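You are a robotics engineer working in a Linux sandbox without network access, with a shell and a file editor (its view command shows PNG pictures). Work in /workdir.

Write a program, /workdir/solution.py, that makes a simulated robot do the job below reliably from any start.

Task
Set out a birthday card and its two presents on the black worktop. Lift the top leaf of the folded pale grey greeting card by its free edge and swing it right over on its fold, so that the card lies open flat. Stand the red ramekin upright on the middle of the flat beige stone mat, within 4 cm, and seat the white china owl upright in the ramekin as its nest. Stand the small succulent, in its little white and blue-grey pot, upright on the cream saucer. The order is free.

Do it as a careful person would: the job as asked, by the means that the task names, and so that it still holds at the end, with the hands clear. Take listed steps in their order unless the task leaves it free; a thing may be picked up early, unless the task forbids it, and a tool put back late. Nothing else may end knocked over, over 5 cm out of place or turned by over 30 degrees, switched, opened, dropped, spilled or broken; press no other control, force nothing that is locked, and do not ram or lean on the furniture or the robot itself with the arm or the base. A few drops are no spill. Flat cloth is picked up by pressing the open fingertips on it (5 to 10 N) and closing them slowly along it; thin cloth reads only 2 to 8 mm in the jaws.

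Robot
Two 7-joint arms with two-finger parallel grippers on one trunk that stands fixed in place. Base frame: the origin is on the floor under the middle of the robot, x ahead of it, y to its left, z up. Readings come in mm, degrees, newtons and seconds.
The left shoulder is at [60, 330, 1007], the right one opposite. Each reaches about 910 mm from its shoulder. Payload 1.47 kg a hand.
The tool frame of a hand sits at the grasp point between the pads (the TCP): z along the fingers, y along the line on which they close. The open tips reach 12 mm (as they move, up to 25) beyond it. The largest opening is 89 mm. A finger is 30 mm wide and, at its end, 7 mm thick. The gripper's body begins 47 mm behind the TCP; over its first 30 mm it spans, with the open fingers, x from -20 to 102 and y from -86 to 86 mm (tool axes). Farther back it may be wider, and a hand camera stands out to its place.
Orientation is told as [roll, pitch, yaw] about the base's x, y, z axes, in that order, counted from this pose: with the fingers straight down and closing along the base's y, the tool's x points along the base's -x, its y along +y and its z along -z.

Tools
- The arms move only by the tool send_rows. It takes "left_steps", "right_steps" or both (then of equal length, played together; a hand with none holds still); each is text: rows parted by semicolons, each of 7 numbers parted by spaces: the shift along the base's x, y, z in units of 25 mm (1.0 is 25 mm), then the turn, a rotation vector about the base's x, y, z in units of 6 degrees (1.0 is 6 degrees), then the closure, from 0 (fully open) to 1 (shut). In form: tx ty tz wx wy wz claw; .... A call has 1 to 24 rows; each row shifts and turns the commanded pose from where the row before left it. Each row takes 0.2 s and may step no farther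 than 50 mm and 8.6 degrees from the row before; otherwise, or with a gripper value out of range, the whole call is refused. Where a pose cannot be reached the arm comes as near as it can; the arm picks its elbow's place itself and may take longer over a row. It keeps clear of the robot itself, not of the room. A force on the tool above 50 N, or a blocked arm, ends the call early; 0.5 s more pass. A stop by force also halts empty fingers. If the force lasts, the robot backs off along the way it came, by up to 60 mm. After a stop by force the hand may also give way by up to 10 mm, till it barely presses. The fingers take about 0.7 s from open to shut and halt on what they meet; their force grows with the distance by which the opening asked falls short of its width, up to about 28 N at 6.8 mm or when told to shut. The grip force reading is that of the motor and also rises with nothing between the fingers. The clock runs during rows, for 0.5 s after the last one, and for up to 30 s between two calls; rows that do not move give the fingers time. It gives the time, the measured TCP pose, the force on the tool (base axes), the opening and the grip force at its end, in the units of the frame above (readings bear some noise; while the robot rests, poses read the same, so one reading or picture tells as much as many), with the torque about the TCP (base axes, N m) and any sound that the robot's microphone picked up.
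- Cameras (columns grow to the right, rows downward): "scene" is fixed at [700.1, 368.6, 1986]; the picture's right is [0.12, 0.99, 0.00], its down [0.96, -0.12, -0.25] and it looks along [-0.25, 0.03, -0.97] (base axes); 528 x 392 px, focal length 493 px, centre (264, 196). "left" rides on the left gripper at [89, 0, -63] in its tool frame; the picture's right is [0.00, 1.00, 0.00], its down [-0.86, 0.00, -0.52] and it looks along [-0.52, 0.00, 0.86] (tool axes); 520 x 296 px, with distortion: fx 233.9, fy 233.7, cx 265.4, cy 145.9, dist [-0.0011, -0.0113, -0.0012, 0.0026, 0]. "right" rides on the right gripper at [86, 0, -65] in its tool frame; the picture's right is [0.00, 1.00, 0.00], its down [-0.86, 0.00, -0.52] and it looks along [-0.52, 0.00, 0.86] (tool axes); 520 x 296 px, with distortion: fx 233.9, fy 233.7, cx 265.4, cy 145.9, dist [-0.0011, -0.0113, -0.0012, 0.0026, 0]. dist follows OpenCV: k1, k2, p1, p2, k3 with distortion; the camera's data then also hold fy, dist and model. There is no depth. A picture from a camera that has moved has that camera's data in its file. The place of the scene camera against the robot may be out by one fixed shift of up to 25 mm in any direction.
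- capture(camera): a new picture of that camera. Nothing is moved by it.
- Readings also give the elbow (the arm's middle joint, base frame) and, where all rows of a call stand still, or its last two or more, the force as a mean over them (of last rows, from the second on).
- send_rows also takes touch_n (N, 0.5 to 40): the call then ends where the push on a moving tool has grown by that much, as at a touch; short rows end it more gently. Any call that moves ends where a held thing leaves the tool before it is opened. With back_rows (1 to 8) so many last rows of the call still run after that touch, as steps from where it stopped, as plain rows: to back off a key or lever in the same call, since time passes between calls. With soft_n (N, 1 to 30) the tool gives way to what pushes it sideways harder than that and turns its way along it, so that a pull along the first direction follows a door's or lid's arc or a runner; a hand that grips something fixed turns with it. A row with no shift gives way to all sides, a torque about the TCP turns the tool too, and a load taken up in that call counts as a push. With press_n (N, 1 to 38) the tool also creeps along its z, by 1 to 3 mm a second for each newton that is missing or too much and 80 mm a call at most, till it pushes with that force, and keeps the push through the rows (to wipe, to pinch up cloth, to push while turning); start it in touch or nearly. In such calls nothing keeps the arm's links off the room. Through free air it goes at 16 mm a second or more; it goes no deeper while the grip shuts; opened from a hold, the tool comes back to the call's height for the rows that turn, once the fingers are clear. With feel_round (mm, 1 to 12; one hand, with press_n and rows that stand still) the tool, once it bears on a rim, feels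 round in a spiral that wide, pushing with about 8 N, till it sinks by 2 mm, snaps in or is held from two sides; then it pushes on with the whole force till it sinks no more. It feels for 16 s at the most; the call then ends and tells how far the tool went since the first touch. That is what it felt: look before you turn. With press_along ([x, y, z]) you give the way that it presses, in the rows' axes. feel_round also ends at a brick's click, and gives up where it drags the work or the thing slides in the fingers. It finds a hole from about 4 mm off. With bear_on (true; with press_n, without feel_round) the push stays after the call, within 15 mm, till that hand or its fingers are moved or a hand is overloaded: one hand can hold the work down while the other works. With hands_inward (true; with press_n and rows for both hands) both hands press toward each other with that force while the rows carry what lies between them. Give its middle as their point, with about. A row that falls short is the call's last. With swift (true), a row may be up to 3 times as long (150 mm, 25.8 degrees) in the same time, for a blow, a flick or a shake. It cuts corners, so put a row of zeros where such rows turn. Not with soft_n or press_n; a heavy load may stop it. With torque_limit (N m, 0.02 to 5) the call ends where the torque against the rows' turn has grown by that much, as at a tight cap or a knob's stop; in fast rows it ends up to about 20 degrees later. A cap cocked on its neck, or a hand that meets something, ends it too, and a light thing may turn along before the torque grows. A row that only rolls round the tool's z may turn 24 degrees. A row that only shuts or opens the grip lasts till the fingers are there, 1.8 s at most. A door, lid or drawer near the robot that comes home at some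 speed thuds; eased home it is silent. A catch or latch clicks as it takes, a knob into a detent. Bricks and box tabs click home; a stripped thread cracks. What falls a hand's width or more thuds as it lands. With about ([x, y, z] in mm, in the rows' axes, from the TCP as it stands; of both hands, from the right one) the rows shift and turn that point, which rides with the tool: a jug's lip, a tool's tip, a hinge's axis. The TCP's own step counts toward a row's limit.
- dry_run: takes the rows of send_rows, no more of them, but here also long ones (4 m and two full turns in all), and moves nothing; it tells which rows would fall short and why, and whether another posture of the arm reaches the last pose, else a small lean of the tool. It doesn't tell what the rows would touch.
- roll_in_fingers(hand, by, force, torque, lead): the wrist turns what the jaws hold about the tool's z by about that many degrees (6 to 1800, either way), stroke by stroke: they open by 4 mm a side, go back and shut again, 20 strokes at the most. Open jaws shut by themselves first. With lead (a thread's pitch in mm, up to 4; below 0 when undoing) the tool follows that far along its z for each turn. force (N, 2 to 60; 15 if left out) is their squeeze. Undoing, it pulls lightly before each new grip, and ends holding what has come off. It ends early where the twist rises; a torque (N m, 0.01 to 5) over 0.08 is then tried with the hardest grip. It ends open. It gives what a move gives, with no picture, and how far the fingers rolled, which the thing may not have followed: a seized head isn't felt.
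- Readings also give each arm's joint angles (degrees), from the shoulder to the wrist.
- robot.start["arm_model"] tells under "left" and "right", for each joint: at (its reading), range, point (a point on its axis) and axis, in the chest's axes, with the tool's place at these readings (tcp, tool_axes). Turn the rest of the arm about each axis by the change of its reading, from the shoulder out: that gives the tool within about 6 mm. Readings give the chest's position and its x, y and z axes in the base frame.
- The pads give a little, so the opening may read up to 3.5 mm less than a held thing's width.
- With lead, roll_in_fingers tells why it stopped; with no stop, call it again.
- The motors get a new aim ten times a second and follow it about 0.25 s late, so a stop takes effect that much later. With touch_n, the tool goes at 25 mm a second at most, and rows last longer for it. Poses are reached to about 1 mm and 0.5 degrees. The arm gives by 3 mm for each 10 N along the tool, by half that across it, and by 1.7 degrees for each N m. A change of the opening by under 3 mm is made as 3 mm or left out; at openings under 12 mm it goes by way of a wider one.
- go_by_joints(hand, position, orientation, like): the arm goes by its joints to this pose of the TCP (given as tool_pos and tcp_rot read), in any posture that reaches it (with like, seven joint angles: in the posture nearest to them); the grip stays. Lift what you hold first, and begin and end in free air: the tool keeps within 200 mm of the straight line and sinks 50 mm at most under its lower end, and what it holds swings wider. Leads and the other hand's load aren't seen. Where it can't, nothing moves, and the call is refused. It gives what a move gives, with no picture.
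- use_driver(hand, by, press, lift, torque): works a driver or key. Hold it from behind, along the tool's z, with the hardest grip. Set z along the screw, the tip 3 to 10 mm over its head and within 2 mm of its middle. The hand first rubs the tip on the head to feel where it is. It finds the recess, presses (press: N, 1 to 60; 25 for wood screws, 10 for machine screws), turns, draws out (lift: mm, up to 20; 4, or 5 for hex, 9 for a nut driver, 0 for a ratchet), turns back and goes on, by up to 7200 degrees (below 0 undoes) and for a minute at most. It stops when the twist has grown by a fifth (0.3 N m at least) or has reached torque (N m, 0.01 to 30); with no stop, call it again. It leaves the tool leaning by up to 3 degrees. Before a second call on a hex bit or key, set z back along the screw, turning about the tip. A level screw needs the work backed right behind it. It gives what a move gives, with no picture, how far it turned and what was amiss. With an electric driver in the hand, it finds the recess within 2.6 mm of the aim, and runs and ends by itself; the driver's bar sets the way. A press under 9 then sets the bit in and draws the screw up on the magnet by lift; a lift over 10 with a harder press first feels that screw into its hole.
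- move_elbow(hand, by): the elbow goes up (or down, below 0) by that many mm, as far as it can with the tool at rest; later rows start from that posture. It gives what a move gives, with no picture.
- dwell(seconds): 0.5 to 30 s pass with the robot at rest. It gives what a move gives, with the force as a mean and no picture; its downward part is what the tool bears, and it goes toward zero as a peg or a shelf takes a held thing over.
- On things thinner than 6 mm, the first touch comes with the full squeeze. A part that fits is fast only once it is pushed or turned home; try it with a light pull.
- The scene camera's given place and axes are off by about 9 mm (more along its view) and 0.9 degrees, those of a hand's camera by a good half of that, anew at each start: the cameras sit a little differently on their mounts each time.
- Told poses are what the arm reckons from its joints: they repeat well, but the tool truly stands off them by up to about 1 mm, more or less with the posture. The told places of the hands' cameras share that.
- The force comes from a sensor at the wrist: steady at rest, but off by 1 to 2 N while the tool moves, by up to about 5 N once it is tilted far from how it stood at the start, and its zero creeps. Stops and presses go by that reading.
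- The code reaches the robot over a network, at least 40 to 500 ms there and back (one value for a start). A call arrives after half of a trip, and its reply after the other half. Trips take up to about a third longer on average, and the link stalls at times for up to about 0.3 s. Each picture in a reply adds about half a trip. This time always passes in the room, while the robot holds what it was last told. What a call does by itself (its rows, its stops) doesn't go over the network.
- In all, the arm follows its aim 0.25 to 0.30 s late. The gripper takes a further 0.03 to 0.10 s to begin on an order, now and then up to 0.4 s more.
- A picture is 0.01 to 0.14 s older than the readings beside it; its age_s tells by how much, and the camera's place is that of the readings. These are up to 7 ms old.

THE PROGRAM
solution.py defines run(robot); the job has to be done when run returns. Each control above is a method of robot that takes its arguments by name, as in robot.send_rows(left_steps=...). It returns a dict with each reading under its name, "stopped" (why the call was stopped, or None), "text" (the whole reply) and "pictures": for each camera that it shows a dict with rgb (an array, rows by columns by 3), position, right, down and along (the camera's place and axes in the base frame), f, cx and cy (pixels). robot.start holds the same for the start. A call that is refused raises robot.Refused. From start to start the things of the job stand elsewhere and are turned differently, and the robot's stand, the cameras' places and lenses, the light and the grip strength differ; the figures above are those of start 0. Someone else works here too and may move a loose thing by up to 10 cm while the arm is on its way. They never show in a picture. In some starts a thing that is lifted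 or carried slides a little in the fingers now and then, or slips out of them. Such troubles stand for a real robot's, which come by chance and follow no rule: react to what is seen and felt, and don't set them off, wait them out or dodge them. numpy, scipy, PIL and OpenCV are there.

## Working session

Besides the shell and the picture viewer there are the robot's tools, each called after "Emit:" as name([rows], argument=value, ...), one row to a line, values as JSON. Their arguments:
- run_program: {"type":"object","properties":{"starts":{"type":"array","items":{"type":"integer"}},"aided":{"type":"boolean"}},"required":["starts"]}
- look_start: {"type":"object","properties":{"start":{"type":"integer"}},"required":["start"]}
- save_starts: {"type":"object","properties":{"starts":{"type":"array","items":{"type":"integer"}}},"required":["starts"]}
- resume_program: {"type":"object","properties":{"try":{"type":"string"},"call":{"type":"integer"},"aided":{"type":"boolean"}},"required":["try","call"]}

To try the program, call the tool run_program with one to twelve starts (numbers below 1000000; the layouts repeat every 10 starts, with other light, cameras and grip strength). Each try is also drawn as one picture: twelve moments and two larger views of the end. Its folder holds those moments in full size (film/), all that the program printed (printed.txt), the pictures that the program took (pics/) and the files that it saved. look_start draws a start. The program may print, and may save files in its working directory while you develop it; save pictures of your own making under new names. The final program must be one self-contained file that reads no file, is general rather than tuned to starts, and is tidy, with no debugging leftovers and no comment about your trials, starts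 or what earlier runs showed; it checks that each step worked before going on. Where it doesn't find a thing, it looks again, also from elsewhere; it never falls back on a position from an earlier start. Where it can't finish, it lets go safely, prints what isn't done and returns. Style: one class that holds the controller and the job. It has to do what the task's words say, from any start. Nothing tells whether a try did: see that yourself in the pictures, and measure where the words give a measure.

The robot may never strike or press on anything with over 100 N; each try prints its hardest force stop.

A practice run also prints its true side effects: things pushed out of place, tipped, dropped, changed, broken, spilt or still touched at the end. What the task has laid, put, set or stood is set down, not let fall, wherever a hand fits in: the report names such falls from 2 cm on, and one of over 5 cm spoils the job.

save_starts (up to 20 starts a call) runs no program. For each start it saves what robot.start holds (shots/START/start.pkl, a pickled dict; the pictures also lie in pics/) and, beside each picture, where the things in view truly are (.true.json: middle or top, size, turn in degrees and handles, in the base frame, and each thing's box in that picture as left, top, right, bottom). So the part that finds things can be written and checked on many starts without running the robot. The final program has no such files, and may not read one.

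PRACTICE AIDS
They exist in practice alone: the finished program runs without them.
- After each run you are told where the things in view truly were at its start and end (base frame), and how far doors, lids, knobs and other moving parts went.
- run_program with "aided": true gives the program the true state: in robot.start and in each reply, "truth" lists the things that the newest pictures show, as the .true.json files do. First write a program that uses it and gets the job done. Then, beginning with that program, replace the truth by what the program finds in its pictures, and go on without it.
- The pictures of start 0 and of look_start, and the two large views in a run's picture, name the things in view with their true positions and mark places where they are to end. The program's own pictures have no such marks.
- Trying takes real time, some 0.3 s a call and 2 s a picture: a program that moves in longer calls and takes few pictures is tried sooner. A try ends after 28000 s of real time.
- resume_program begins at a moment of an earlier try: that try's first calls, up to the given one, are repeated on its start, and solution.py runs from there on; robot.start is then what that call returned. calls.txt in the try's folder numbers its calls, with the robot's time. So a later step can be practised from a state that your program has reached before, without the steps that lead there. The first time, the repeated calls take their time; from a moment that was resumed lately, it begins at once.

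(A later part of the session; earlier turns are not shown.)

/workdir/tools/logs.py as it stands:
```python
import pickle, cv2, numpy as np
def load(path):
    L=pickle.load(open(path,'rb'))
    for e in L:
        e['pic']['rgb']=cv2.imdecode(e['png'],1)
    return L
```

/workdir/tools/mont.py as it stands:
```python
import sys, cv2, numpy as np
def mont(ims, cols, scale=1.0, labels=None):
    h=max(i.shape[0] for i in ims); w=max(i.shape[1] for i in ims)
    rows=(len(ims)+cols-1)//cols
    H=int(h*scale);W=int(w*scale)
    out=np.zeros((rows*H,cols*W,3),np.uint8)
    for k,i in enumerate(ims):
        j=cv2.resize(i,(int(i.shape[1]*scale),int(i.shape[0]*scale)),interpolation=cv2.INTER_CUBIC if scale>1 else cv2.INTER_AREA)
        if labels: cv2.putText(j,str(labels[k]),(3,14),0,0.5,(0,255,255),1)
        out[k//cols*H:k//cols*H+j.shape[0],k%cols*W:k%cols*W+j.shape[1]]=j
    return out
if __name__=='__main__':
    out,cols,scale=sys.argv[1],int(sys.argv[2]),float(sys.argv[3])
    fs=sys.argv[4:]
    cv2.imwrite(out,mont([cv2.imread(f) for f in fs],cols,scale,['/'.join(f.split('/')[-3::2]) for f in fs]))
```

```bash
cd /workdir; sed -n 1,430p dev/main.py
```

```text
"""Sets out a birthday card and its two presents on the worktop.

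Things are found by matching their outlines in the pictures of the left hand's camera.
The left hand carries the presents, low over the worktop, and sets them down by touch.
It also raises the card's top leaf and holds the lower one while the right hand swings it over.

Lengths are in mm and angles in degrees. A hand's pose is (point, rotation matrix); a thing's
place is (x, y, z, heading, angle), taken under its middle or, for the card, on its fold. The angle
is that of the card's top leaf, or the tilt of a present: 0, or 90 if it has fallen on its side.
"""
import itertools
from types import SimpleNamespace

import cv2
import numpy as np
from scipy.optimize import least_squares
from scipy.sparse import coo_matrix
from scipy.sparse.csgraph import dijkstra
from scipy.spatial.transform import Rotation

TABLE = 910.0
SHOULDER = {"left": np.array([60.0, 330.0, 1007.0]), "right": np.array([60.0, -330.0, 1007.0])}
CAMERA = np.array([89.0, 0.0, -63.0])
UP = np.array([0.0, 0.0, 1.0])
DOWN = np.diag([-1.0, 1.0, -1.0])
WIDE = 89.0
LEAF, SPINE = 147.0, 105.0
PALE, RED, BLUE = range(3)
TRIES = 6
GOALS = {"ramekin": "the ramekin on the mat", "owl": "the owl in the ramekin",
         "succulent": "the succulent on the saucer", "card": "the card open flat"}

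# sure: outline score that proves the thing; seat: height of the floor that it offers, out to `room`;
# grip, aside: where the fingers take it; widths: what they then read; off: how far off its base it may end.
THINGS = {
    "ramekin": SimpleNamespace(sure=0.36, radius=45, top=46, seat=8, room=25, base="mat", off=22,
                               grip=40, aside=39.5, opening=42, widths=(3, 16)),
    "owl": SimpleNamespace(sure=0.43, radius=31, top=96, base="ramekin", off=13,
                           grip=67, aside=0, opening=WIDE, widths=(46, 68)),
    "succulent": SimpleNamespace(sure=0.46, radius=39, top=93, base="saucer", off=13,
                                 grip=52, aside=0, opening=WIDE, widths=(70, 83)),
    "saucer": SimpleNamespace(sure=0.42, radius=75, top=20, seat=6, room=45),
    "mat": SimpleNamespace(sure=0.56, radius=128, top=8, seat=8, room=105),
    "card": SimpleNamespace(sure=0.50),
}


def turn(axes, degrees):
    return Rotation.from_euler(axes, degrees, degrees=True).as_matrix()


def attitude(yaw, lean=0.0):
    """Fingers down, leaning away from the robot."""
    return turn("z", yaw) @ turn("y", -lean) @ DOWN


def bearing(point):
    """Direction of a point from the left shoulder."""
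    x, y = point[:2] - SHOULDER["left"][:2]
    return np.degrees(np.arctan2(y, x))


def apart(a, b):
    return np.linalg.norm(a[..., :2] - b[..., :2], axis=-1)


def slack(hand, point, rot):
    """How much reach the arm has to spare at a pose."""
    wrist = point - 247 * rot[:, 2] - SHOULDER[hand]
    return 649 - np.hypot(wrist @ rot[:, 2], np.linalg.norm(wrist @ rot[:, :2]) - 76)


class Job:
    """The controller and the job. A step that goes wrong raises RuntimeError and is tried again."""

    def __init__(self, robot):
        self.robot = robot
        self.now = robot.start
        self.opening = {"left": WIDE, "right": WIDE}
        self.mount = np.zeros(6)
        self.at = {}
        self.home = {}
        self.load = None
        self.seated = set()
        self.bumps = 0

    # Moving

    def pose(self, hand):
        return np.array(self.now[hand + "_tool_pos"]), turn("xyz", self.now[hand + "_tcp_rot"]) @ DOWN

    def width(self, hand):
        return self.now[hand + "_grip_width"]

    def follow(self, hand, poses, step=40, miss=8, **options):
        """Leads a hand through poses; tells whether a touch that was asked for ended the move."""
        point, rot = self.pose(hand)
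        rows = []
        for goal, aim in poses:
            shift, spin = goal - point, Rotation.from_matrix(aim @ rot.T).as_rotvec(degrees=True)
            count = int(np.ceil(max(np.linalg.norm(shift) / step, np.linalg.norm(spin) / 8, 1e-3)))
            row = [*shift / count / 25, *spin / count / 6, 1 - self.opening[hand] / WIDE]
            rows += [" ".join(f"{value:.4f}" for value in row)] * count
            point, rot = goal, aim
        for first in range(0, len(rows), 24):
            self.now = self.robot.send_rows(**{hand + "_steps": ";".join(rows[first:first + 24])}, **options)
            if self.now["stopped"]:
                if "as much as was asked" in self.now["stopped"]:
                    return True
                raise RuntimeError(self.now["stopped"])
        if np.linalg.norm(self.pose(hand)[0] - point) > miss:
            raise RuntimeError(f"the {hand} hand fell short")
        return False

    def shift(self, hand, by, **options):
        point, rot = self.pose(hand)
        return self.follow(hand, [(point + by, rot)], **options)

    def grip(self, hand, opening):
        self.opening[hand] = opening
        self.shift(hand, 0)
        return self.width(hand)

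    def rise(self, hand):
        """Draws a hand back along its fingers and up, clear of all that stands on the worktop."""
        point, rot = self.pose(hand)
        height = TABLE + 160 - point[2]
        if height > 15:
            back = point - rot[:, 2] * min(height / max(-rot[2, 2], 0.1), 40 + 80 * (rot[2, 2] < -0.85))
            self.follow(hand, [(back, rot), (np.array([*back[:2], TABLE + 160]), rot)], step=20, miss=40)

    def rest(self, hand, heading=0):
        """Takes a hand to a high place near its shoulder, with the elbow back in the arm's plane."""
        self.rise(hand)
        side = 1 if hand == "left" else -1
        point = SHOULDER[hand] + turn("z", heading) @ np.array([380, 0, 190.0])
        self.now = self.robot.go_by_joints(hand=hand, position=point.tolist(), orientation=[0, 0, heading - 30],
                                           like=[-side * heading, -15, 0, 96, 0, 99, side * 150])

    def travel(self, point, rot, opening=WIDE):
        """Takes the empty left hand to a pose above the things."""
        self.rise("left")
        if abs(self.now["left_joint angles"][2]) > 35:
            self.rest("left", bearing(point))
        self.opening["left"] = opening
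        self.follow("left", [(point, rot)], miss=np.inf)

    # Outlines: edge points, their directions (the stronger side on the left), which show, and their colour layer

    @staticmethod
    def round_outline(name, fallen, away, height):
        """Outline of a round thing that stands at the origin, for eyes at (away, 0, height)."""
        zero = np.zeros_like(away)
        parts = []

        def arc(radius, z, middle, half, count, layer, sign=1):
            a = middle + half * np.linspace(-1, 1, 2 * count + 1)[1::2] + zero
            points = np.stack([radius * np.cos(a), radius * np.sin(a), z + 0 * a], -1)
            parts.append((points, sign * np.cross(UP, points), (half > 0) + 0 * a, layer))

        def wall(low, high, count, layer):
            (r0, z0), (r1, z1) = low, high
            graze = np.arccos(((r0 + (r1 - r0) / (z1 - z0) * (height - z0)) / away).clip(-1, 1))
            t = np.linspace(0, 1, 2 * count + 1)[1::2] + zero
            for side in (-1, 1):
                out = np.stack([np.cos(graze) + 0 * t, side * np.sin(graze) + 0 * t, 0 * t], -1)
                along = (r1 - r0) * out + (z1 - z0) * UP
                parts.append((r0 * out + z0 * UP + t[..., None] * along, side * along, (graze > 0.5) + 0 * t, layer))
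            return graze

        def ball(z, radius, other_z, other_radius):
            ray, other = (np.stack([-away, zero, level - height], -1) for level in (z, other_z))
            distance = np.linalg.norm(ray, axis=-1, keepdims=True).clip(radius + 5)
            across = np.array([0, 1.0, 0])
            up = np.cross(across, ray / distance)
            a = np.linspace(0, 2 * np.pi, 28, endpoint=False)[:, None]
            rim = radius / np.sqrt(1 - (radius / distance) ** 2) * (np.cos(a) * across + np.sin(a) * up)
            passes = np.linalg.norm(np.cross(ray + rim, other), axis=-1) / np.linalg.norm(ray + rim, axis=-1)
            parts.append((rim + z * UP, np.cos(a) * up - np.sin(a) * across, passes > other_radius, PALE))

        if name == "ramekin":
            arc(42.8, 2, 0, wall((42.8, 2), (45.5, 42), 3, RED), 10, RED)
            arc(42.4, 47, 0, np.pi / 2, 12, RED, -1)
            arc(40, 47, 0, np.pi / 2, 10, PALE, -1)
            arc(42.4, 47, np.pi, np.pi / 2, 8, PALE)
        elif name == "succulent":
            graze = wall((39, 35.5), (39, 71), 5, PALE)
            arc(39, 1, 0, graze, 6, BLUE)
            arc(39, 35.5, 0, graze, 12, PALE)
            arc(*((39, 71) if fallen else (33.5, 71)), 0, 1.5, 8, PALE, -1)
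        elif name == "saucer":
            arc(75, 20, 0, np.pi, 40, PALE)
        elif fallen:
            graze = wall((21, 0), (30, 16), 2, PALE)
            wall((30, 16), (31.5, 33), 2, PALE)
            wall((31.5, 33), (25, 57), 3, PALE)
            arc(21, 0, 0, graze * (height > 0), 7, PALE)
            arc(21, 0, np.pi, (np.pi - graze) * (height <= 0), 7, PALE, -1)
            ball(68, 28.5, 35, 31.5)
        else:
            ball(67, 30.5, 27, 31.5)
            ball(27, 31.5, 67, 30.5)
        points, directions, shown, layers = zip(*parts)
        layers = np.repeat(layers, [part.shape[1] for part in shown])
        return np.hstack(points), np.hstack(directions), np.hstack(shown), layers

    @staticmethod
    def rectangle(x, near, far, z, count):
        corners = np.array([(x, near, z), (x, far, z), (-x, far, z), (-x, near, z)], float)
        sides = np.roll(corners, -1, 0) - corners
        t = np.linspace(0, 1, 2 * count + 1)[1::2, None]
        return (corners[:, None] + t * sides[:, None]).reshape(-1, 3), np.repeat(sides, count, 0)

    def card_outline(self, eyes, angles):
        """Outline of the card with its fold along x; an edge that lies against the other leaf doesn't show."""
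        edge, along = self.rectangle(SPINE / 2, 0, LEAF, 0, 8)
        leaves = [turn("x", 0 * angles[:, None]), turn("x", angles[:, None])]
        parts = []
        for own, other in (leaves, leaves[::-1]):
            points = edge[:24] @ own.transpose(0, 2, 1)
            source, target = eyes[:, None] @ other, points @ other
            hit = source + (target - source) * source[..., 2:] / (source - target + 1e-6)[..., 2:]
            facing = np.sign((eyes * own[..., 2]).sum(1))[:, None, None]
            clear = (np.abs(hit[..., :2] - [0, LEAF / 2]) > [SPINE / 2, LEAF / 2]).any(-1)
            parts.append((points, facing * along[:24] @ own.transpose(0, 2, 1), clear))
        parts.append((edge[24:] + 0 * facing, along[24:] + 0 * facing, np.repeat(facing[..., 0] > 0, 8, 1)))
        return *map(np.hstack, zip(*parts)), PALE

    def outline(self, name, places, eye):
        origins, frames = places[:, :3], turn("z", places[:, 3:4])
        fallen = name != "card" and places[0, 4] > 0
        if fallen:
            frames = frames @ turn("y", 90)
            origins = origins + THINGS[name].radius * UP - THINGS[name].top / 2 * frames[..., 2]
        eyes = ((eye - origins)[:, None] @ frames)[:, 0]
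        if name == "mat":
            points, directions, shown, layers = *self.rectangle(99, -81.5, 81.5, 8, 10), 1.0, PALE
        elif name == "card":
            points, directions, shown, layers = self.card_outline(eyes, places[:, 4])
        else:
            frames = frames @ turn("z", np.degrees(np.arctan2(eyes[:, 1:2], eyes[:, :1])))
            away = np.hypot(eyes[:, :1], eyes[:, 1:2]) + 1e-3
            points, directions, shown, layers = self.round_outline(name, fallen, away, eyes[:, 2:])
        back = frames.transpose(0, 2, 1)
        return origins[:, None] + points @ back, directions @ back, shown, layers

    # Seeing

    @staticmethod
    def camera(picture, mount):
        """Place and axes of a camera that sits off its told pose by mount: a shift and a turn."""
        axes = np.array([picture[key] for key in ("right", "down", "along")], float)
        return picture["position"] + mount[:3] @ axes, Rotation.from_rotvec(mount[3:], degrees=True).as_matrix() @ axes

    @staticmethod
    def project(view, points):
        local = (points - view.eye) @ view.axes.T
        rays = local[..., :2] / local[..., 2:].clip(1)
        return rays * view.lens.diagonal()[:2] + view.lens[:2, 2], rays

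    def hide(self, view, points):
        """Leaves the part of a view that these points span out of all further matching."""
        hull = cv2.convexHull(self.project(view, points)[0].clip(-2000, 2000).astype(np.int32))
        for layer in np.split(view.edges, 3):
            cv2.fillConvexPoly(layer, hull, (0, 0, 0))

    def look(self):
        """Takes a picture with the left hand and works out its edges, evened out for light and shade."""
        picture = self.robot.capture(camera="left")["pictures"]["left"]
        lens = np.array([[picture["f"], 0, picture["cx"]], [0, picture.get("fy", picture["f"]), picture["cy"]], [0, 0, 1]])
        rows, columns = picture["rgb"].shape[:2]
        maps = cv2.initUndistortRectifyMap(lens, np.array(picture.get("dist", np.zeros(5))), None, lens,
                                           (columns, rows), cv2.CV_32FC1)
        rgb = cv2.remap(picture["rgb"].astype(np.float32), *maps, cv2.INTER_LINEAR, borderMode=cv2.BORDER_REPLICATE)
        eye, axes = self.camera(picture, self.mount)
        blur = max(1.3, 380 / max(eye[2] - TABLE, 110))
        inside = np.pad(np.ones((rows - 6, columns - 6, 1), np.float32), ((3, 3), (3, 3), (0, 0)))
        layers = []
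        for layer in (rgb.min(2), 3 * (rgb[..., 0] - rgb[..., 1]), 2 * (rgb[..., 2] - rgb[..., 0])):
            slope = np.dstack(np.gradient(cv2.GaussianBlur(layer, (0, 0), blur))[::-1])
            steepest = cv2.dilate(np.linalg.norm(slope, axis=2), np.ones((2 * round(2.3 * blur) + 1,) * 2))
            layers.append(np.dstack([slope / (steepest[..., None] + 1.7 / blur), inside]) * inside)
        redness = cv2.dilate(cv2.blur(rgb @ [1, -2, 1], (2, 2)), np.ones((9, 9)))
        layers[RED][..., :2] *= (redness[..., None] / 10).clip(0, 1)
        view = SimpleNamespace(picture=picture, lens=lens, eye=eye, axes=axes, rows=rows, columns=columns,
                               edges=np.vstack(layers).astype(np.float32))
        point, rot = self.pose("left")
        half = self.width("left") / 2
        tip = 26 - half ** 2 / 160
        for side in (-1, 1):
            finger = [(x, side * (half + y), z) for x in (-17, 17) for y, z in ((-1, tip), (10, tip), (-1, -50), (42, -50))]
            self.hide(view, point + np.array(finger) @ rot.T)
        return view

    def match(self, name, places, views, lenient=False):
        """Scores each place, up to 1, by how well the thing's outline there fits the edges in the views.

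        Leniently, less of the outline need be in view, and stretches of it may be shaded against a sunlit ground.
        """
        if len(places) > 4000:
            return np.concatenate([self.match(name, part, views, lenient) for part in np.array_split(places, 2)])
        total = seen = whole = 0
        for view in views:
            points, directions, shown, layers = self.outline(name, places, view.eye)
            pixels, rays = self.project(view, points)
            along = directions @ view.axes.T
            du, dv = np.moveaxis(along[..., :2] - rays * along[..., 2:], -1, 0)
            u, v = pixels[..., 0].clip(0, view.columns), pixels[..., 1].clip(0, view.rows - 1) + view.rows * layers
            found = cv2.remap(view.edges, u.astype(np.float32), v.astype(np.float32), cv2.INTER_LINEAR)
            gu, gv, inside = np.moveaxis(found, -1, 0)
            fit = (gu * dv - gv * du) / (np.hypot(du, dv) + 1e-6)
            counted = np.maximum(shown, 0.5 * (name == "card")) + 0 * inside
            stretches = np.add.reduceat(shown * fit ** 3 / (gu * gu + gv * gv + 1e-6), range(0, fit.shape[1], 5), axis=1)
            total = total + (np.abs(stretches) if lenient else stretches).sum(1)
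            seen = seen + (counted * inside).sum(1)
            whole = np.maximum(whole, counted.sum(1))
        return total / np.maximum(seen, (0.3 if lenient else 0.7) * whole + 1)

    def standing(self, name, places):
        """The places, each at the height of what the thing would stand on there."""
        places = np.array(places, float)
        places[..., 2] = TABLE
        if hasattr(THINGS[name], "base"):
            for base in ("mat", "saucer", "ramekin"):
                if base != name and base in self.at:
                    on = apart(places, self.at[base]) < THINGS[base].room
                    places[..., 2] = np.where(on, self.at[base][2] + THINGS[base].seat, places[..., 2])
        return places

    def search(self, name, views, centre, spans, steps, count=3):
        """The best places and their scores, from a grid round centre. Without a step in z the thing stands."""
        def scored(places):
            places = places if steps[2] else self.standing(name, places)
            return places, self.match(name, places, views)

        lines = [c + s * np.arange(-(w // s), w // s + 1) if s else [c] for c, w, s in zip(centre, spans, steps)]
        grid, scores = scored(np.stack(np.meshgrid(*lines), -1).reshape(-1, 5))
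        moves = np.array(list(itertools.product(*[(0, -s, s) if s else (0,) for s in steps])))
        found = []
        for _ in range(count):
            place, scale = grid[scores.argmax()], 0.5
            scores[(np.abs(grid - place) <= 2.5 * np.array(steps) + [0, 0, 99, 0, 0]).all(1)] = -1
            for _ in range(12):
                near, fits = scored(place + scale * moves)
                place = near[fits.argmax()]
                scale /= 2 if fits.argmax() == 0 else 1
                if scale < 0.05:
                    break
            found.append((place, fits.max()))
        return sorted(found, key=lambda pair: -pair[1])

    def spot(self, name, views):
        """Looks for a thing at its known place and, failing that, round it; tells whether it shows."""
        known, sure = self.at[name], THINGS[name].sure
        turning = name in ("mat", "card")
        if not any((np.abs(self.project(view, known[:3])[1]) < [2.0, 1.5]).all() for view in views):
            return False
        place, score = self.search(name, views, known, (6, 6, 0, 0, 0), (3, 3, 0, 2 * turning, 0), 1)[0]
        if score < sure + 0.1:
            step = 7 if turning else 4
            other, better = self.search(name, views, known, (112, 112, 0, 18, 0), (step, step, 0, 6 * turning, 0))[0]
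            if better > max(sure, score + 0.05):
                place, score = other, better
        if score > 0.8 * sure:
            self.at[name] = place
        return self.match(name, place[None], views, lenient=True)[0] > 0.6 * sure

    def confirm(self, name, tolerance):
        """Takes a picture and makes sure that the thing is still where the hand is going."""
        known = self.at[name]
        if not self.spot(name, [self.look()]) or apart(known, self.at[name]) > tolerance:
            raise RuntimeError(f"the {name} is no longer where it was")

    def view(self, target, distance, swing, aside=0.0):
        """Looks at a point, with the hand turned by swing from the arm's direction."""
        for lean in range(0, 45, 5):
            rot = attitude(bearing(target) - swing, lean)
            ray = rot @ np.array([-0.42, aside, 0.91])
            point = target - distance * ray / np.linalg.norm(ray) - rot @ CAMERA
            point[2] = max(point[2], TABLE + 160)
            if slack("left", point, rot) > 25:
                break
        self.travel(point, rot)
        return self.look()

    def survey(self, variant=0):
        """Views of the whole worktop from high up; each variant looks from other places."""
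        headings, lean = (((-14, 22, 58), 2), ((68, 38, 5, -30), 10), ((-25, 12, 48), -8))[variant]
        views = []
        for heading in headings:
            self.travel(SHOULDER["left"] + turn("z", heading) @ np.array([295 + 4 * lean, 0, 280.0]), attitude(heading - 15, lean))
            views.append(self.look())
        return views

    def candidates(self, name, views):
        """The likeliest places of a thing anywhere in the left arm's field. Uncalibrated views are taken singly."""
        if len(views) > 1 and not self.mount.any():
            return sorted((self.candidates(name, [view])[0] for view in views), key=lambda pair: -pair[1])
        if name == "card":
            angle = self.at[name][4] if name in self.at else 32
            return self.search(name, views, (450, 160, 0, 0, angle), (230, 300, 0, 30, 0), (9, 9, 0, 6, 3))
        steps = (10, 10, 0, 7.5, 0) if name == "mat" else (6, 6, 0, 0, 0)
        return self.search(name, views, (500, 370, 0, 0, 0), (300, 540, 0, 90, 0), steps, 5)[:3]

    def inspect(self, name, least):
        """Looks at a thing closely, from other sides if need be; tells whether it showed with the least score."""
        for swing in (20, 60, 35):
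            known = self.at[name]
            if name == "card":
                middle = known[:3] + turn("z", known[3]) @ np.array([0, 40, 20.0])
                views = [self.view(middle, 290, swing + 35), self.view(middle, 290, swing - 5)]
                self.at[name] = self.search(name, views, [*known[:4], 100], (5, 5, 0, 0, 84), (5, 5, 0, 2, 4))[0][0]
                if self.match(name, self.at[name][None], views)[0] < THINGS[name].sure:
                    self.at[name] = known
            else:
                views = [self.view(known[:3] + THINGS[name].top / 2 * UP, 270, swing)]
            if self.spot(name, views) and apart(known, self.at[name]) < 30:
                if self.match(name, self.at[name][None], views)[0] > least:
                    return True
        return False

    def find(self, name):
        """Makes sure where a thing is; if it isn't at its known place, searches the worktop for it."""
        sure = THINGS[name].sure
        if name in self.at and self.inspect(name, 0 if name in self.seated else 0.75 * sure):
            return
        for variant in range(3):
            for place, score in self.candidates(name, self.survey(variant)):
                self.at[name] = place
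                if score > 0.5 * sure and self.inspect(name, sure * (1 - 0.1 * variant)):
```

```bash
cd /workdir; sed -n 430,900p dev/main.py; cat dev/tail.py; cat tools/build.sh
```

```text
                if score > 0.5 * sure and self.inspect(name, sure * (1 - 0.1 * variant)):
                    return
        del self.at[name]
        raise RuntimeError(f"the {name} can't be found")

    def overview(self):
        """Brings the places of all things up to date."""
        views = self.survey()
        for name in ("mat", "saucer", "ramekin", "succulent", "owl", "card"):
            if name not in self.at:
                place, score = self.candidates(name, views)[0]
                if score > THINGS[name].sure:
                    self.at[name] = place
            if name not in self.at or not self.spot(name, views):
                self.attempt(self.find, name)

    def calibrate(self):
        """Finds how the hand's camera really sits on its mount, from the ramekin as seen from four sides."""
        self.find("ramekin")
        foot, middle = self.at["ramekin"], 35 * UP
        sightings = []
        for distance, swing, aside in ((290, 20, 0.45), (200, 80, -0.3), (200, 150, 0.3), (200, 20, 0)):
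            view = self.view(foot[:3] + middle, distance, swing, aside)
            place, score = self.search("ramekin", [view], foot, (28, 28, 12, 0, 0), (4, 4, 6, 0, 0))[0]
            if score < THINGS["ramekin"].sure:
                raise RuntimeError("the ramekin doesn't show from all sides")
            sightings.append((view.picture, view.axes @ (place[:3] + middle - view.eye)))

        def misfit(guess):
            errors = [guess[:3] / 5, guess[3:6] / 0.4]
            for picture, seen in sightings:
                eye, axes = self.camera(picture, guess[:6])
                error, ray = axes @ ([*guess[6:], foot[2]] + middle - eye) - seen, seen / np.linalg.norm(seen)
                errors.append((error - 0.8 * ray * (ray @ error)) / 0.4)
            return np.concatenate(errors)

        fit = least_squares(misfit, [*np.zeros(6), *foot[:2]])
        if np.abs(fit.fun).max() > 5:
            raise RuntimeError("the views of the ramekin don't agree")
        self.mount = fit.x[:6]
        self.at["ramekin"] = np.array([*fit.x[6:], *foot[2:]])

    # Planning

    @staticmethod
    def hand_balls(opening):
        """Balls (x, y, z, radius) in the tool frame that cover the fingers, the gripper's body and the camera."""
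        balls = [(x, side * (opening / 2 + 7), z, 9)
                 for side in (-1, 1) for x in (-8, 8) for z in (20 - opening ** 2 / 700, -5, -24)]
        balls += [(0, side * (40 + 0.4 * opening), -40 - 0.3 * opening, 12) for side in (-1, 1)]
        balls += [(2, y, -66, 24) for y in (-28, 0, 28)] + [(-42, 0, -90, 20), (89, 0, -78, 22)]
        return np.array(balls, float)

    def obstacles(self, without):
        """Upright cylinders (x, y, radius, top) that cover the other things."""
        posts = [(*place[:2], THINGS[name].radius, place[2] + THINGS[name].top)
                 for name, place in self.at.items() if name not in (without, "card")]
        if without != "card" and "card" in self.at:
            angle = self.at["card"][4]
            for radius, along in itertools.product((40, 85, 130), (-32, 0, 32)):
                x, y, z = self.on_leaf(angle, radius, along)
                posts.append((x, y, 24, z + 17 * np.sin(np.radians(angle))))
        return np.array(posts)

    def best_yaw(self, name, foot, lean, side):
        """The hand's best turn for holding a thing at foot: its cost, the reach to spare there, and the yaw."""
        thing, posts = THINGS[name], self.obstacles(name)
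        balls = self.hand_balls(thing.opening)
        liked = (0, -40, 25, -75)[self.bumps % 4]
        options = []
        for swing in range(15, 121, 5):
            yaw = bearing(foot) - swing
            rot = attitude(yaw, lean)
            point = foot[:3] + thing.grip * UP + side * thing.aside * rot[:, 1]
            centres = np.array([point + (balls[:, :3] - [0, 0, back]) @ rot.T for back in (0, 40)])[:, :, None]
            gaps = np.hypot((apart(centres, posts) - posts[:, 2]).clip(0), (centres[..., 2] - posts[:, 3]).clip(0))
            room = (np.minimum(gaps, centres[..., 2] - TABLE + 10) - balls[:, 3:]).min()
            reach = min(slack("left", point + 55 * UP, rot), slack("left", point - 95 * rot[:, 2], rot))
            cost = 3 * max(0, 18 - room) + 3 * max(0, 20 - reach) + 0.1 * abs(yaw - liked) + 0.3 * max(0, 25 - swing)
            options.append((cost, reach, yaw))
        return min(options)

    def plan_grasp(self, name):
        """Lean and side of the grasp that suits both where the thing stands and where it is to go."""
        ends = self.at[name], self.seat(name)
        return min(itertools.product((0, 10, 20, 30, 40), (-1, 1) if THINGS[name].aside else (0,)),
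                   key=lambda grasp: 0.25 * grasp[0] + sum(self.best_yaw(name, foot, *grasp)[0] for foot in ends))

    def route(self, goal, last_yaw):
        """Hand poses that take the load to a place above goal, low over the worktop and round the other things."""
        load, start = self.load, self.foot()[:3]
        rot = self.pose("left")[1]
        first_yaw = np.degrees(np.arctan2(-rot[0, 1], rot[1, 1]))
        radius, posts = THINGS[load.name].radius, self.obstacles(load.name)
        balls = self.hand_balls(load.width)
        offsets = np.vstack([(balls[:, :3] - load.hold) @ attitude(0, load.lean).T, radius * UP])
        radii = np.append(balls[:, 3], radius)
        span = goal[:2] - start[:2]

        def yaw_at(xy):
            return first_yaw + (last_yaw - first_yaw) * (1 - ((goal[:2] - xy) @ span / max(span @ span, 1)).clip(0, 1))

        def height_at(xy, margin):
            """A post asks for height where the hand or its load is near it, and nearer than when it was picked up."""
            xy = np.vstack([load.trail[1][:2], xy])
            turned = np.exp(1j * np.radians(yaw_at(xy)))[:, None] * (offsets[:, 0] + 1j * offsets[:, 1])
            need = np.full(len(xy), TABLE + 30)
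            for x, y, post_radius, top in posts:
                gap = np.abs((xy - [x, y]) @ [[1], [1j]] + turned) - post_radius - radii
                over = top + 18 + radii - offsets[:, 2] - 4 * (gap - margin).clip(0)
                need = np.maximum(need, (over * (gap < np.maximum(gap[0] - 1, 9))).max(1))
            return need[1:]

        ends = np.array([load.trail[0][:2], start[:2], goal[:2]])
        xs, ys = map(np.arange, ends.min(0) - [40, 100], ends.max(0) + [20, 100], (10, 10))
        cells = np.stack(np.meshgrid(xs, ys, indexing="ij"), -1).reshape(-1, 2)
        cost = 1 + (height_at(cells, 15) - TABLE - 30) / 10 + (height_at(cells, 45) - TABLE - 30) / 150
        cost += 0.3 * (cells[:, 0] < ends[0, 0] - 5)
        index = np.arange(len(cells)).reshape(len(xs), len(ys))
        links = []
        for dx, dy in ((0, 1), (1, 0), (1, 1), (1, -1), (1, 2), (1, -2), (2, 1), (2, -1)):
            a = index[:len(xs) - dx, max(0, -dy):len(ys) - max(0, dy)].ravel()
            b = a + dx * len(ys) + dy
            links.append((np.hypot(dx, dy) * (cost[a] + cost[b]), a, b))
        weights, a, b = map(np.concatenate, zip(*links))
        path, last = [apart(cells, start).argmin()], apart(cells, goal).argmin()
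        towards = dijkstra(coo_matrix((weights, (a, b)), (len(cells),) * 2), False, last, True)[1]
        while path[-1] != last:
            path.append(towards[path[-1]])
        xy = np.vstack([start[:2], cells[path[1:-1]], goal[:2]])
        xy[1:-1] = (xy[:-2] + xy[1:-1] + xy[2:]) / 3
        rots = [attitude(yaw, load.lean) for yaw in yaw_at(xy)]
        return [(np.array([*p, z]) - rot @ load.hold, rot) for p, z, rot in zip(xy, height_at(xy, 15), rots)]

    # The presents

    def seat(self, name):
        base = THINGS[name].base
        return self.at[base][:3] + THINGS[base].seat * UP

    def foot(self):
        """The place of the thing in the hand."""
        point, rot = self.pose("left")
        return np.array([*point + rot @ self.load.hold, 0, 0])

    def is_free(self, foot):
        posts = self.obstacles(self.load.name)
        return (apart(posts, foot) - posts[:, 2]).min() > THINGS[self.load.name].radius + 5

    def pick(self, name):
        thing = THINGS[name]
        lean, side = self.plan_grasp(name)
        rot = attitude(self.best_yaw(name, self.at[name], lean, side)[2], lean)
        hold = -thing.grip * UP @ rot - [0, side * thing.aside, 0]
        self.travel(self.at[name][:3] - rot @ (hold + [0, 0, 105]), rot, thing.opening)
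        self.confirm(name, 15)
        point = self.at[name][:3] - rot @ hold
        if self.follow("left", [(point - 80 * rot[:, 2], rot), (point, rot)], step=5, touch_n=5):
            self.bumps += 1
            raise RuntimeError(f"the fingers touched something on their way round the {name}")
        self.confirm(name, 6)
        width = self.grip("left", 0)
        if not thing.widths[0] < width < thing.widths[1]:
            raise RuntimeError(f"the fingers missed the {name}")
        point, rot = self.pose("left")
        hold[[0, 2]] = ((self.at[name][:3] - point) @ rot)[[0, 2]]
        trail = [self.home.setdefault(name, self.at[name]), self.at[name]]
        self.load = SimpleNamespace(name=name, hold=hold, lean=lean, side=side, width=width, slid=0, trail=trail)
        self.seated.discard(name)
        self.bumps = 0

    def is_held(self):
        return abs(self.width("left") - self.load.width) < 5

    def watch_load(self):
        """Sees how far the load has slid down in the fingers; gives the view past it."""
        load, foot, view = self.load, self.foot(), self.look()
        slides = np.arange(0, min(THINGS[load.name].top - THINGS[load.name].grip, foot[2] - TABLE) + 16, 1.5)
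        scores = self.match(load.name, foot - np.outer(slides, [0, 0, 1, 0, 0]), [view])
        slide = slides[scores.argmax()] if scores.max() > max(scores[:3].max() + 0.12, 0.3) else 0
        load.hold = load.hold - slide * UP @ self.pose("left")[1]
        load.slid += slide
        self.hide(view, self.outline(load.name, self.foot()[None], view.eye)[0][0])
        return view

    def carry(self):
        """Takes the load over its base in short stages, with a look at it and at the things round it after each."""
        load = self.load
        base = THINGS[load.name].base
        for stage in range(30):
            goal = self.seat(load.name)
            _, reach, yaw = self.best_yaw(load.name, goal, load.lean, load.side)
            if reach < -5:
                raise RuntimeError(f"the {base} is out of reach with this grasp")
            poses = self.route(goal, yaw)
            count = 1 if stage == 0 else 6 if len(poses) > 9 else 9
            self.follow("left", poses[:count], step=25 if stage else 12)
            if not self.is_held():
                raise RuntimeError(f"the {load.name} slipped out")
            view = self.watch_load()
            load.trail.append(self.foot())
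            if load.slid > 14 and self.is_free(self.foot()):
                raise RuntimeError(f"the {load.name} slid in the fingers")
            seen = {name: self.spot(name, [view]) for name in self.at if name != load.name}
            if base in self.seated and not self.is_done(base):
                raise RuntimeError(f"the {base} has left its place")
            if count >= len(poses) and apart(self.foot(), self.seat(load.name)) < 3.5:
                if not seen[base]:
                    raise RuntimeError(f"the {base} doesn't show under the {load.name}")
                return
        raise RuntimeError(f"the {load.name} doesn't get over the {base}")

    def lower(self, floor):
        """Lowers the load till it is borne; gives how far above the floor that happened."""
        point, rot = self.pose("left")
        drop = max(self.foot()[2] - floor, 0)
        depths = (*np.arange(5, drop - 8, 5), *np.arange(max(drop - 8, 2), point[2] - floor - 22, 2))
        if not self.follow("left", [(point - depth * UP, rot) for depth in depths], miss=20, touch_n=3):
            return -np.inf
        return self.foot()[2] - floor

    def release(self):
        name = self.load.name
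        self.at[name] = self.standing(name, self.foot())
        self.load = None
        self.grip("left", THINGS[name].opening)
        self.rise("left")

    def set_down(self):
        """Sets the load down at the last free place on its way; what has slipped is let go where it is."""
        name, place = self.load.name, self.foot()
        if self.is_held():
            self.watch_load()
            places = [self.foot(), *self.load.trail[::-1]]
            place = next((p for p in places if self.is_free(p)), places[-1])
        try:
            if apart(place, self.foot()) > 5:
                yaw = self.best_yaw(name, place, self.load.lean, self.load.side)[2]
                self.follow("left", self.route(place, yaw), step=25)
        finally:
            if self.width("left") > 2:
                self.lower(self.standing(name, self.foot())[2])
            self.release()

    def put(self, name):
        """Puts a present on its base; if the ramekin has to move with the owl in it, takes the owl out first."""
        if name == "ramekin" and "owl" in self.seated:
            self.pick("owl")
            self.set_down()
        self.find(THINGS[name].base)
        self.find(name)
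        self.pick(name)
        self.carry()
        if not -12 < self.lower(self.seat(name)[2]) < 22:
            raise RuntimeError(f"the {name} didn't come to stand on the {THINGS[name].base}")
        self.release()
        self.seated.add(name)
        self.find(name)

    # The card

    def on_leaf(self, angle, radius, along=0.0):
        card = self.at["card"]
        return card[:3] + turn("xz", [angle, card[3]]) @ np.array([along, radius, 1.0])

    def at_edge(self, angle, radius, tilt, skew=0.0, along=0.0):
        """Hand pose at the top leaf's free edge, with the fingers in the plane of a leaf at angle tilt."""
        return self.on_leaf(angle, radius, along), turn("yxz", [-skew, tilt - 90, self.at["card"][3]]) @ DOWN

    def pinch(self, hand):
        if not 0.15 < self.grip(hand, 0) < 3:
            raise RuntimeError(f"the {hand} hand missed the card's edge")

    def raise_leaf(self):
        """The left hand takes the free edge and lifts it as far as the lower leaf stays down by itself."""
        angle = self.at["card"][4]
        point, rot = self.at_edge(angle, LEAF + 55, angle)
        self.travel(point + 80 * UP, rot, 36)
        self.follow("left", [(point, rot)])
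        self.confirm("card", 10)
        self.follow("left", [self.at_edge(angle, LEAF + 2, angle)], step=15)
        self.confirm("card", 8)
        self.pinch("left")
        self.follow("left", [self.at_edge(a, LEAF + 3, a) for a in np.linspace(angle, 57, 23)[1:]])
        self.grip("left", 28)
        self.at["card"][4] = 57

    def hold_card(self):
        """The left hand's shut fingertips press lightly on the lower leaf."""
        frame = turn("z", self.at["card"][3])
        rot = frame @ turn("x", -40) @ DOWN
        self.travel(self.on_leaf(0, 182, 12) + 100 * UP, rot, 0)
        self.confirm("card", 10)
        self.follow("left", [(self.on_leaf(0, 122, 12) + 8 * UP - 25 * rot[:, 2], rot)], step=25)
        if not self.shift("left", -16 * UP, step=1.5, touch_n=3):
            raise RuntimeError("the fingertips didn't meet the card")
        self.confirm("card", 8)

    def room_for_card(self):
        """The least shift that gives the card a clear place to lie open."""
        card, posts = self.at["card"], self.obstacles("card")
        shifts = np.array(list(itertools.product(range(-20, 61, 4), range(-32, 151, 4), [0])), float)
        local = (posts[:, :2] - card[:2] - shifts[:, None, :2]) @ turn("z", card[3])[:2, :2]
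        gaps = (np.linalg.norm((np.abs(local) - [SPINE / 2, LEAF]).clip(0), axis=2) - posts[:, 2]).min(1)
        if gaps[~shifts.any(1)] > 5:
            return np.zeros(3)
        return shifts[(np.linalg.norm(shifts, axis=1) + 20 * (12 - gaps).clip(0)).argmin()]

    def swing_leaf(self):
        """The right hand takes the free edge and swings it over, to where the leaf sinks flat by its own weight."""
        def reachable(angle):
            for skew in range(0, 50, 5):
                point, rot = self.at_edge(angle, LEAF + 2, max(angle, 90), skew, -15)
                if min(slack("right", point, rot), slack("right", point - 60 * rot[:, 2], rot)) > 20:
                    break
            return point, rot, skew

        angle = self.at["card"][4]
        upright = max(angle, 90)
        self.rest("right", 45)
        self.opening["right"] = 40
        point, rot, _ = reachable(angle)
        self.follow("right", [(point - 60 * rot[:, 2], rot)])
        self.follow("right", [reachable(a)[:2] for a in np.linspace(angle, upright, 7)], step=15)
        self.pinch("right")
        skew = reachable(upright)[2]
        self.follow("right", [self.at_edge(a, LEAF + 2, a, skew, -15) for a in np.linspace(upright, 158, 15)[1:]])
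        self.grip("right", 20)
        point, rot = self.pose("right")
        self.follow("right", [(point - 40 * rot[:, 2], rot)], step=10)
        self.follow("right", [(point - 40 * rot[:, 2] + 130 * UP, attitude(0, 10))])
        self.rest("right")

    def open_card(self):
        """Takes the card on stage by stage, from how it is seen to lie."""
        for _ in range(6):
            self.find("card")
            angle, shift = self.at["card"][4], self.room_for_card()
            if self.is_done("card"):
                return
            if angle < 50:
                self.raise_leaf()
            elif shift.any():
                self.hold_card()
                self.shift("left", shift, step=3, press_n=4, press_along=[0, 0, -1])
                self.at["card"][:3] += shift
            elif angle < 150:
                self.hold_card()
                self.swing_leaf()
        raise RuntimeError("the card doesn't come to lie open flat")

    # The job

    def let_go(self):
        """Frees both hands and takes them clear."""
        if self.load:
            self.set_down()
        for hand in ("right", "left"):
            if self.opening[hand] == 0 and self.width(hand) > 0.15:
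                self.grip(hand, 28)
            self.rest(hand)

    def attempt(self, action, *arguments):
        """Does something and tells whether it went without trouble."""
        try:
            action(*arguments)
        except (RuntimeError, self.robot.Refused) as trouble:
            print("Trouble:", trouble)
            return False
        return True

    def is_done(self, name):
        if name == "card":
            return name in self.at and self.at[name][4] > 175
        thing = THINGS[name]
        known = name in self.seated and name in self.at and thing.base in self.at
        return known and apart(self.at[name], self.at[thing.base]) < thing.off

    def run(self):
        """Looks over the worktop, works on the first goal that isn't met, and so on till none is left."""
        self.attempt(self.let_go)
        for _ in range(TRIES):
            if self.attempt(self.calibrate):
                break
        tries = dict.fromkeys(GOALS, TRIES)
        while True:
            self.attempt(self.overview)
            undone = [name for name in GOALS if not self.is_done(name)]
            name = next((name for name in undone if tries[name]), None)
            if name is None:
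                break
            tries[name] -= 1
            if not (self.attempt(self.open_card) if name == "card" else self.attempt(self.put, name)):
                self.attempt(self.let_go)
        self.attempt(self.let_go)
        print("Not done: " + ", ".join(GOALS[name] for name in undone) if undone else "All done.")


def run(robot):
    Job(robot).run()


# ---------------- dev logging (not part of the final program)
import pickle as _pk, time as _time, builtins as _b
np.set_printoptions(suppress=True, precision=1, linewidth=200)
_DBG = open("dbg.txt", "w")
def dbg(*a):
    _DBG.write(" ".join(str(x) for x in a) + "\n"); _DBG.flush()
def print(*a):
    dbg("!!", *a); _b.print(*[str(x)[:150] for x in a])

class _Spy:
    def __init__(self, robot):
        self._r = robot; self.truth = {}; self.job = None; self.Refused = robot.Refused; self.start = robot.start; self.note(robot.start)
    def note(self, o):
        names = {"white china owl": "owl", "small succulent": "succulent", "stone plant mat": "mat", "greeting card": "card", "greeting card back leaf": "leaf"}
        for t in o.get("truth") or []:
            n = names.get(t["name"], t["name"])
            if "top" in t:
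                if n != "saucer": continue
                t = dict(centre=t["top"], foot_top_z=[t["top"][2] - 6], yaw=t["yaw"], tilt=0)
            old = self.truth.get(n); j = self.job
            if old and n in THINGS and not (j and j.load and j.load.name == n) and np.hypot(*(np.array(old["centre"]) - t["centre"])[:2]) > 6:
                dbg("!! MOVED", n, old["centre"], old["yaw"], "->", t["centre"], t["yaw"], "t", o.get("t"), "tcp", o.get("left_tool_pos"))
            self.truth[n] = t
        return o
    def __getattr__(self, k):
        f = getattr(self._r, k)
        return lambda **kw: self.note(f(**kw))
    def true(self, n):
        t = self.truth
        if n == "card":
            if "leaf" not in t: return None
            l = t["leaf"]; return np.array([*l["pivot"][:2], TABLE, np.degrees(np.arctan2(l["axis"][1], l["axis"][0])), l["now"]])
        if n not in t: return None
        z = t[n]["centre"][2] - dict(ramekin=23, owl=48, succulent=46.5, mat=4).get(n, 0)
        return np.array([*t[n]["centre"][:2], TABLE if n == "saucer" else z, t[n]["yaw"] if n == "mat" else 0, 0])

class _Dev(Job):
    log = []
    def err(self, n, p):
        t = self.robot.true(n)
        if t is None: return ""
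        e = p - t; e[3] = (e[3] + 90) % 180 - 90
        return f"err {e[[0,1,2,3,4] if n == 'card' else [0,1,2]]}" + (" !! BIG" if np.abs(e).max() > 6 else "")
    def look(self):
        import sys
        v = super().look(); p = v.picture; f = sys._getframe(1); tag = []
        while f and len(tag) < 4:
            if f.f_code.co_name not in ("w", "<lambda>"): tag.append(f.f_code.co_name)
            f = f.f_back
        self.log.append(dict(tag="<".join(tag), cam="left", pic={k: x for k, x in p.items() if k != "rgb"}, png=cv2.imencode(".png", p["rgb"])[1], truth=dict(self.robot.truth),
            at={k: x.copy() for k, x in self.at.items()}, mount=self.mount, load=self.load and (self.load.name, self.load.hold.copy()),
            state={k: x for k, x in self.now.items() if k not in ("pictures", "truth", "text", "arm_model")}))
        dbg(f"#{len(self.log) - 1} t={self.now['t']}", "<".join(tag), np.array(self.now["left_tool_pos"]), "j3", self.now["left_joint angles"][2])
        return v
    def spot(self, name, views):
        was = self.at[name]; t0 = _time.process_time(); s = super().spot(name, views)
        if s or _time.process_time() - t0 > .1: dbg("    spot", name, "seen" if s else "no", round(float(self.match(name, self.at[name][None], views)[0]), 2), round(float(self.match(name, self.at[name][None], views, True)[0]), 2), self.err(name, self.at[name]), "!! JUMP" if apart(was, self.at[name]) > 12 else "", f"{_time.process_time() - t0:.1f}s")
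        return s
    def candidates(self, name, views):
        c = super().candidates(name, views); dbg("    cand", name, [(p[:2].round().tolist(), round(float(s), 2)) for p, s in c], self.err(name, c[0][0])); return c
    def calibrate(self):
        super().calibrate(); dbg("mount", self.mount.round(2).tolist(), self.err("ramekin", self.at["ramekin"]))
    def plan_grasp(self, name):
        g = super().plan_grasp(name); dbg("grasp", name, g, np.array(self.best_yaw(name, self.at[name], *g)), np.array(self.best_yaw(name, self.seat(name), *g))); return g
    def watch_load(self):
        try: return super().watch_load()
        finally:
            n = self.load.name; dbg("    load", n, "slid", self.load.slid, "h", round(self.foot()[2] - TABLE), self.err(n, self.foot()), "tilt", self.robot.truth.get(n, {}).get("tilt"), "w", self.width("left"), "F", self.now["left_force"])
    def lower(self, floor):
        r = super().lower(floor); dbg("    lower", self.load.name, round(float(r), 1), self.err(self.load.name, self.foot()), "F", self.now["left_force"]); return r
    def pinch(self, hand):
        try: super().pinch(hand)
        finally: dbg("    pinch", hand, self.width(hand), self.err("card", self.at["card"]).replace("!! BIG", ""), self.now[hand + "_joint angles"])
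    def room_for_card(self):
        r = super().room_for_card(); dbg("card", self.at["card"], "shift", r); return r

ONLY = None
def run(robot):
    if ONLY:
        for k in list(GOALS):
            if k not in ONLY: del GOALS[k]
    spy = _Spy(robot); job = spy.job = _Dev(spy)
    try: job.run()
    finally:
        _pk.dump(job.log, open("log.pkl", "wb")); dbg("END t", job.now["t"], "pictures", len(job.log), "cpu", round(_time.process_time()))
#!/bin/sh
cd /workdir; cat dev/main.py dev/tail.py > solution.py; python3 -c "import ast;ast.parse(open('solution.py').read())"
```

```bash
cd /workdir; cp dev/main.py dev/main_v3.py; cat tools/show.py; cat tools/ev2.py; cat tools/kin.py | head -80; ls runs/014_start74; sed -n 60,80p runs/014_start74/calls.txt | cut -c1-200
```

```text
import sys; sys.path.insert(0,'/workdir/tools'); sys.path.insert(0,'/workdir/dev')
import numpy as np, cv2, importlib
from logs import load
from mont import mont
import main as M
class Fake:
    Refused=Exception
    def __init__(s,e): s.e=e; s.start=e['state']
    def capture(s,camera): return {"pictures":{"left":s.e['pic']}}
def job_at(e):
    j=M.Job(Fake(e)); j.mount=e['mount']; j.at={k:v.copy() for k,v in e['at'].items()}
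    return j
def draw(e,names=None,scale=1):
    j=job_at(e); v=j.look()
    im=np.ascontiguousarray(e['pic']['rgb'][...,::-1]).copy()
    mask=v.edges[:v.rows,:,2]
    im[mask<.5]=(im[mask<.5]*0.6+np.array([60,0,0])).astype(np.uint8)
    for n,p in j.at.items():
        if names and n not in names: continue
        if e['load'] and e['load'][0]==n:
            pt,rot=j.pose('left'); p=np.array([*pt+rot@e['load'][1],0,0])
        pts,d,sh,l=j.outline(n,p[None],v.eye)
        px=j.project(v,pts)[0][0]; sh=(sh+0*pts[...,0])[0]
        for (u,w),s in zip(px,sh):
            if abs(u)<2000 and abs(w)<2000: cv2.circle(im,(int(round(u)),int(round(w))),1,(0,255,0) if s else (0,0,255),-1)
    return im
if __name__=='__main__':
    L=load(sys.argv[1]+'/log.pkl'); idx=[int(a) for a in sys.argv[2:]]
    cv2.imwrite('/workdir/view/a.png',mont([draw(L[i]) for i in idx],3 if len(idx)>4 else 2,1.0,[f"{i} {L[i]['tag'][:28]}" for i in idx]))
import sys,glob; sys.path.insert(0,'/workdir/tools')
from show import *
import collections
def true(e,n):
    t=e['truth']
    if n=='card':
        l=t['leaf']; return np.array([*l['pivot'][:2],910,np.degrees(np.arctan2(l['axis'][1],l['axis'][0])),l['now']])
    z=t[n]['centre'][2]-dict(ramekin=23,owl=48,succulent=46.5,mat=4).get(n,0)
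    return np.array([*t[n]['centre'][:2],910 if n=='saucer' else z,t[n]['yaw'] if n=='mat' else 0,0])
def entries(pats):
    for f in sorted(sum((glob.glob('/workdir/runs/'+p+'/log.pkl') for p in pats),[])):
        for i,e in enumerate(load(f)):
            if e['mount'] is None: e['mount']=np.zeros(6)
            if e['truth']: yield f.split('/')[-2],i,e
import numpy as np, pickle
from scipy.spatial.transform import Rotation as Rot
from scipy.optimize import least_squares
R0=np.diag([-1.,1.,-1.])
def rpy2R(r): return Rot.from_euler('xyz',r,degrees=True).as_matrix()@R0
S=pickle.load(open('/workdir/shots/0/start.pkl','rb'))
CH=np.array([0,0,1007.])
def rod(a,t):
    K=np.array([[0,-a[2],a[1]],[a[2],0,-a[0]],[-a[1],a[0],0]]); return np.eye(3)+np.sin(t)*K+(1-np.cos(t))*K@K
def fk(h,q):
    m=S['arm_model'][h]; R=np.eye(3); t=np.zeros(3); pts=[]
    for a,p,q0,qq in zip(m['axis'],m['point'],m['at'],q):
        p=np.array(p); pts.append(R@p+t+CH)
        Q=rod(np.array(a)/np.linalg.norm(a),np.radians(qq-q0))
        t=R@(p-Q@p)+t; R=R@Q
    return R@np.array(m['tcp'])+t+CH, R@np.array(m['tool_axes']).T, np.array(pts)
def ik(h,p,R,q0,w=0.02):
    rg=np.array(S['arm_model'][h]['range']); q0=np.clip(q0,rg[:,0]+1.1,rg[:,1]-1.1)
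    def f(q):
        P,Q,_=fk(h,q); return np.r_[P-p,3*Rot.from_matrix(Q@R.T).as_rotvec(degrees=True),w*(q-q0)]
    r=least_squares(f,q0,bounds=(rg[:,0]+1,rg[:,1]-1),max_nfev=60)
    return r.x,np.linalg.norm(r.fun[:6])
calls.txt
dbg.txt
film
film.png
log.pkl
pics
printed.txt
solution.py
60 118.0 s capture
61 123.6 s send_rows
62 124.1 s capture
63 126.6 s send_rows
64 128.4 s send_rows
65 128.8 s capture
66 131.1 s send_rows
67 131.5 s capture
68 134.0 s send_rows
69 134.4 s capture
70 136.8 s send_rows
71 137.2 s capture
72 140.6 s send_rows
73 142.4 s send_rows
74 144.0 s send_rows
75 146.1 s go_by_joints
76 148.1 s go_by_joints
77 149.8 s send_rows
78 150.3 s capture
79 153.3 s send_rows
80 153.7 s capture
```

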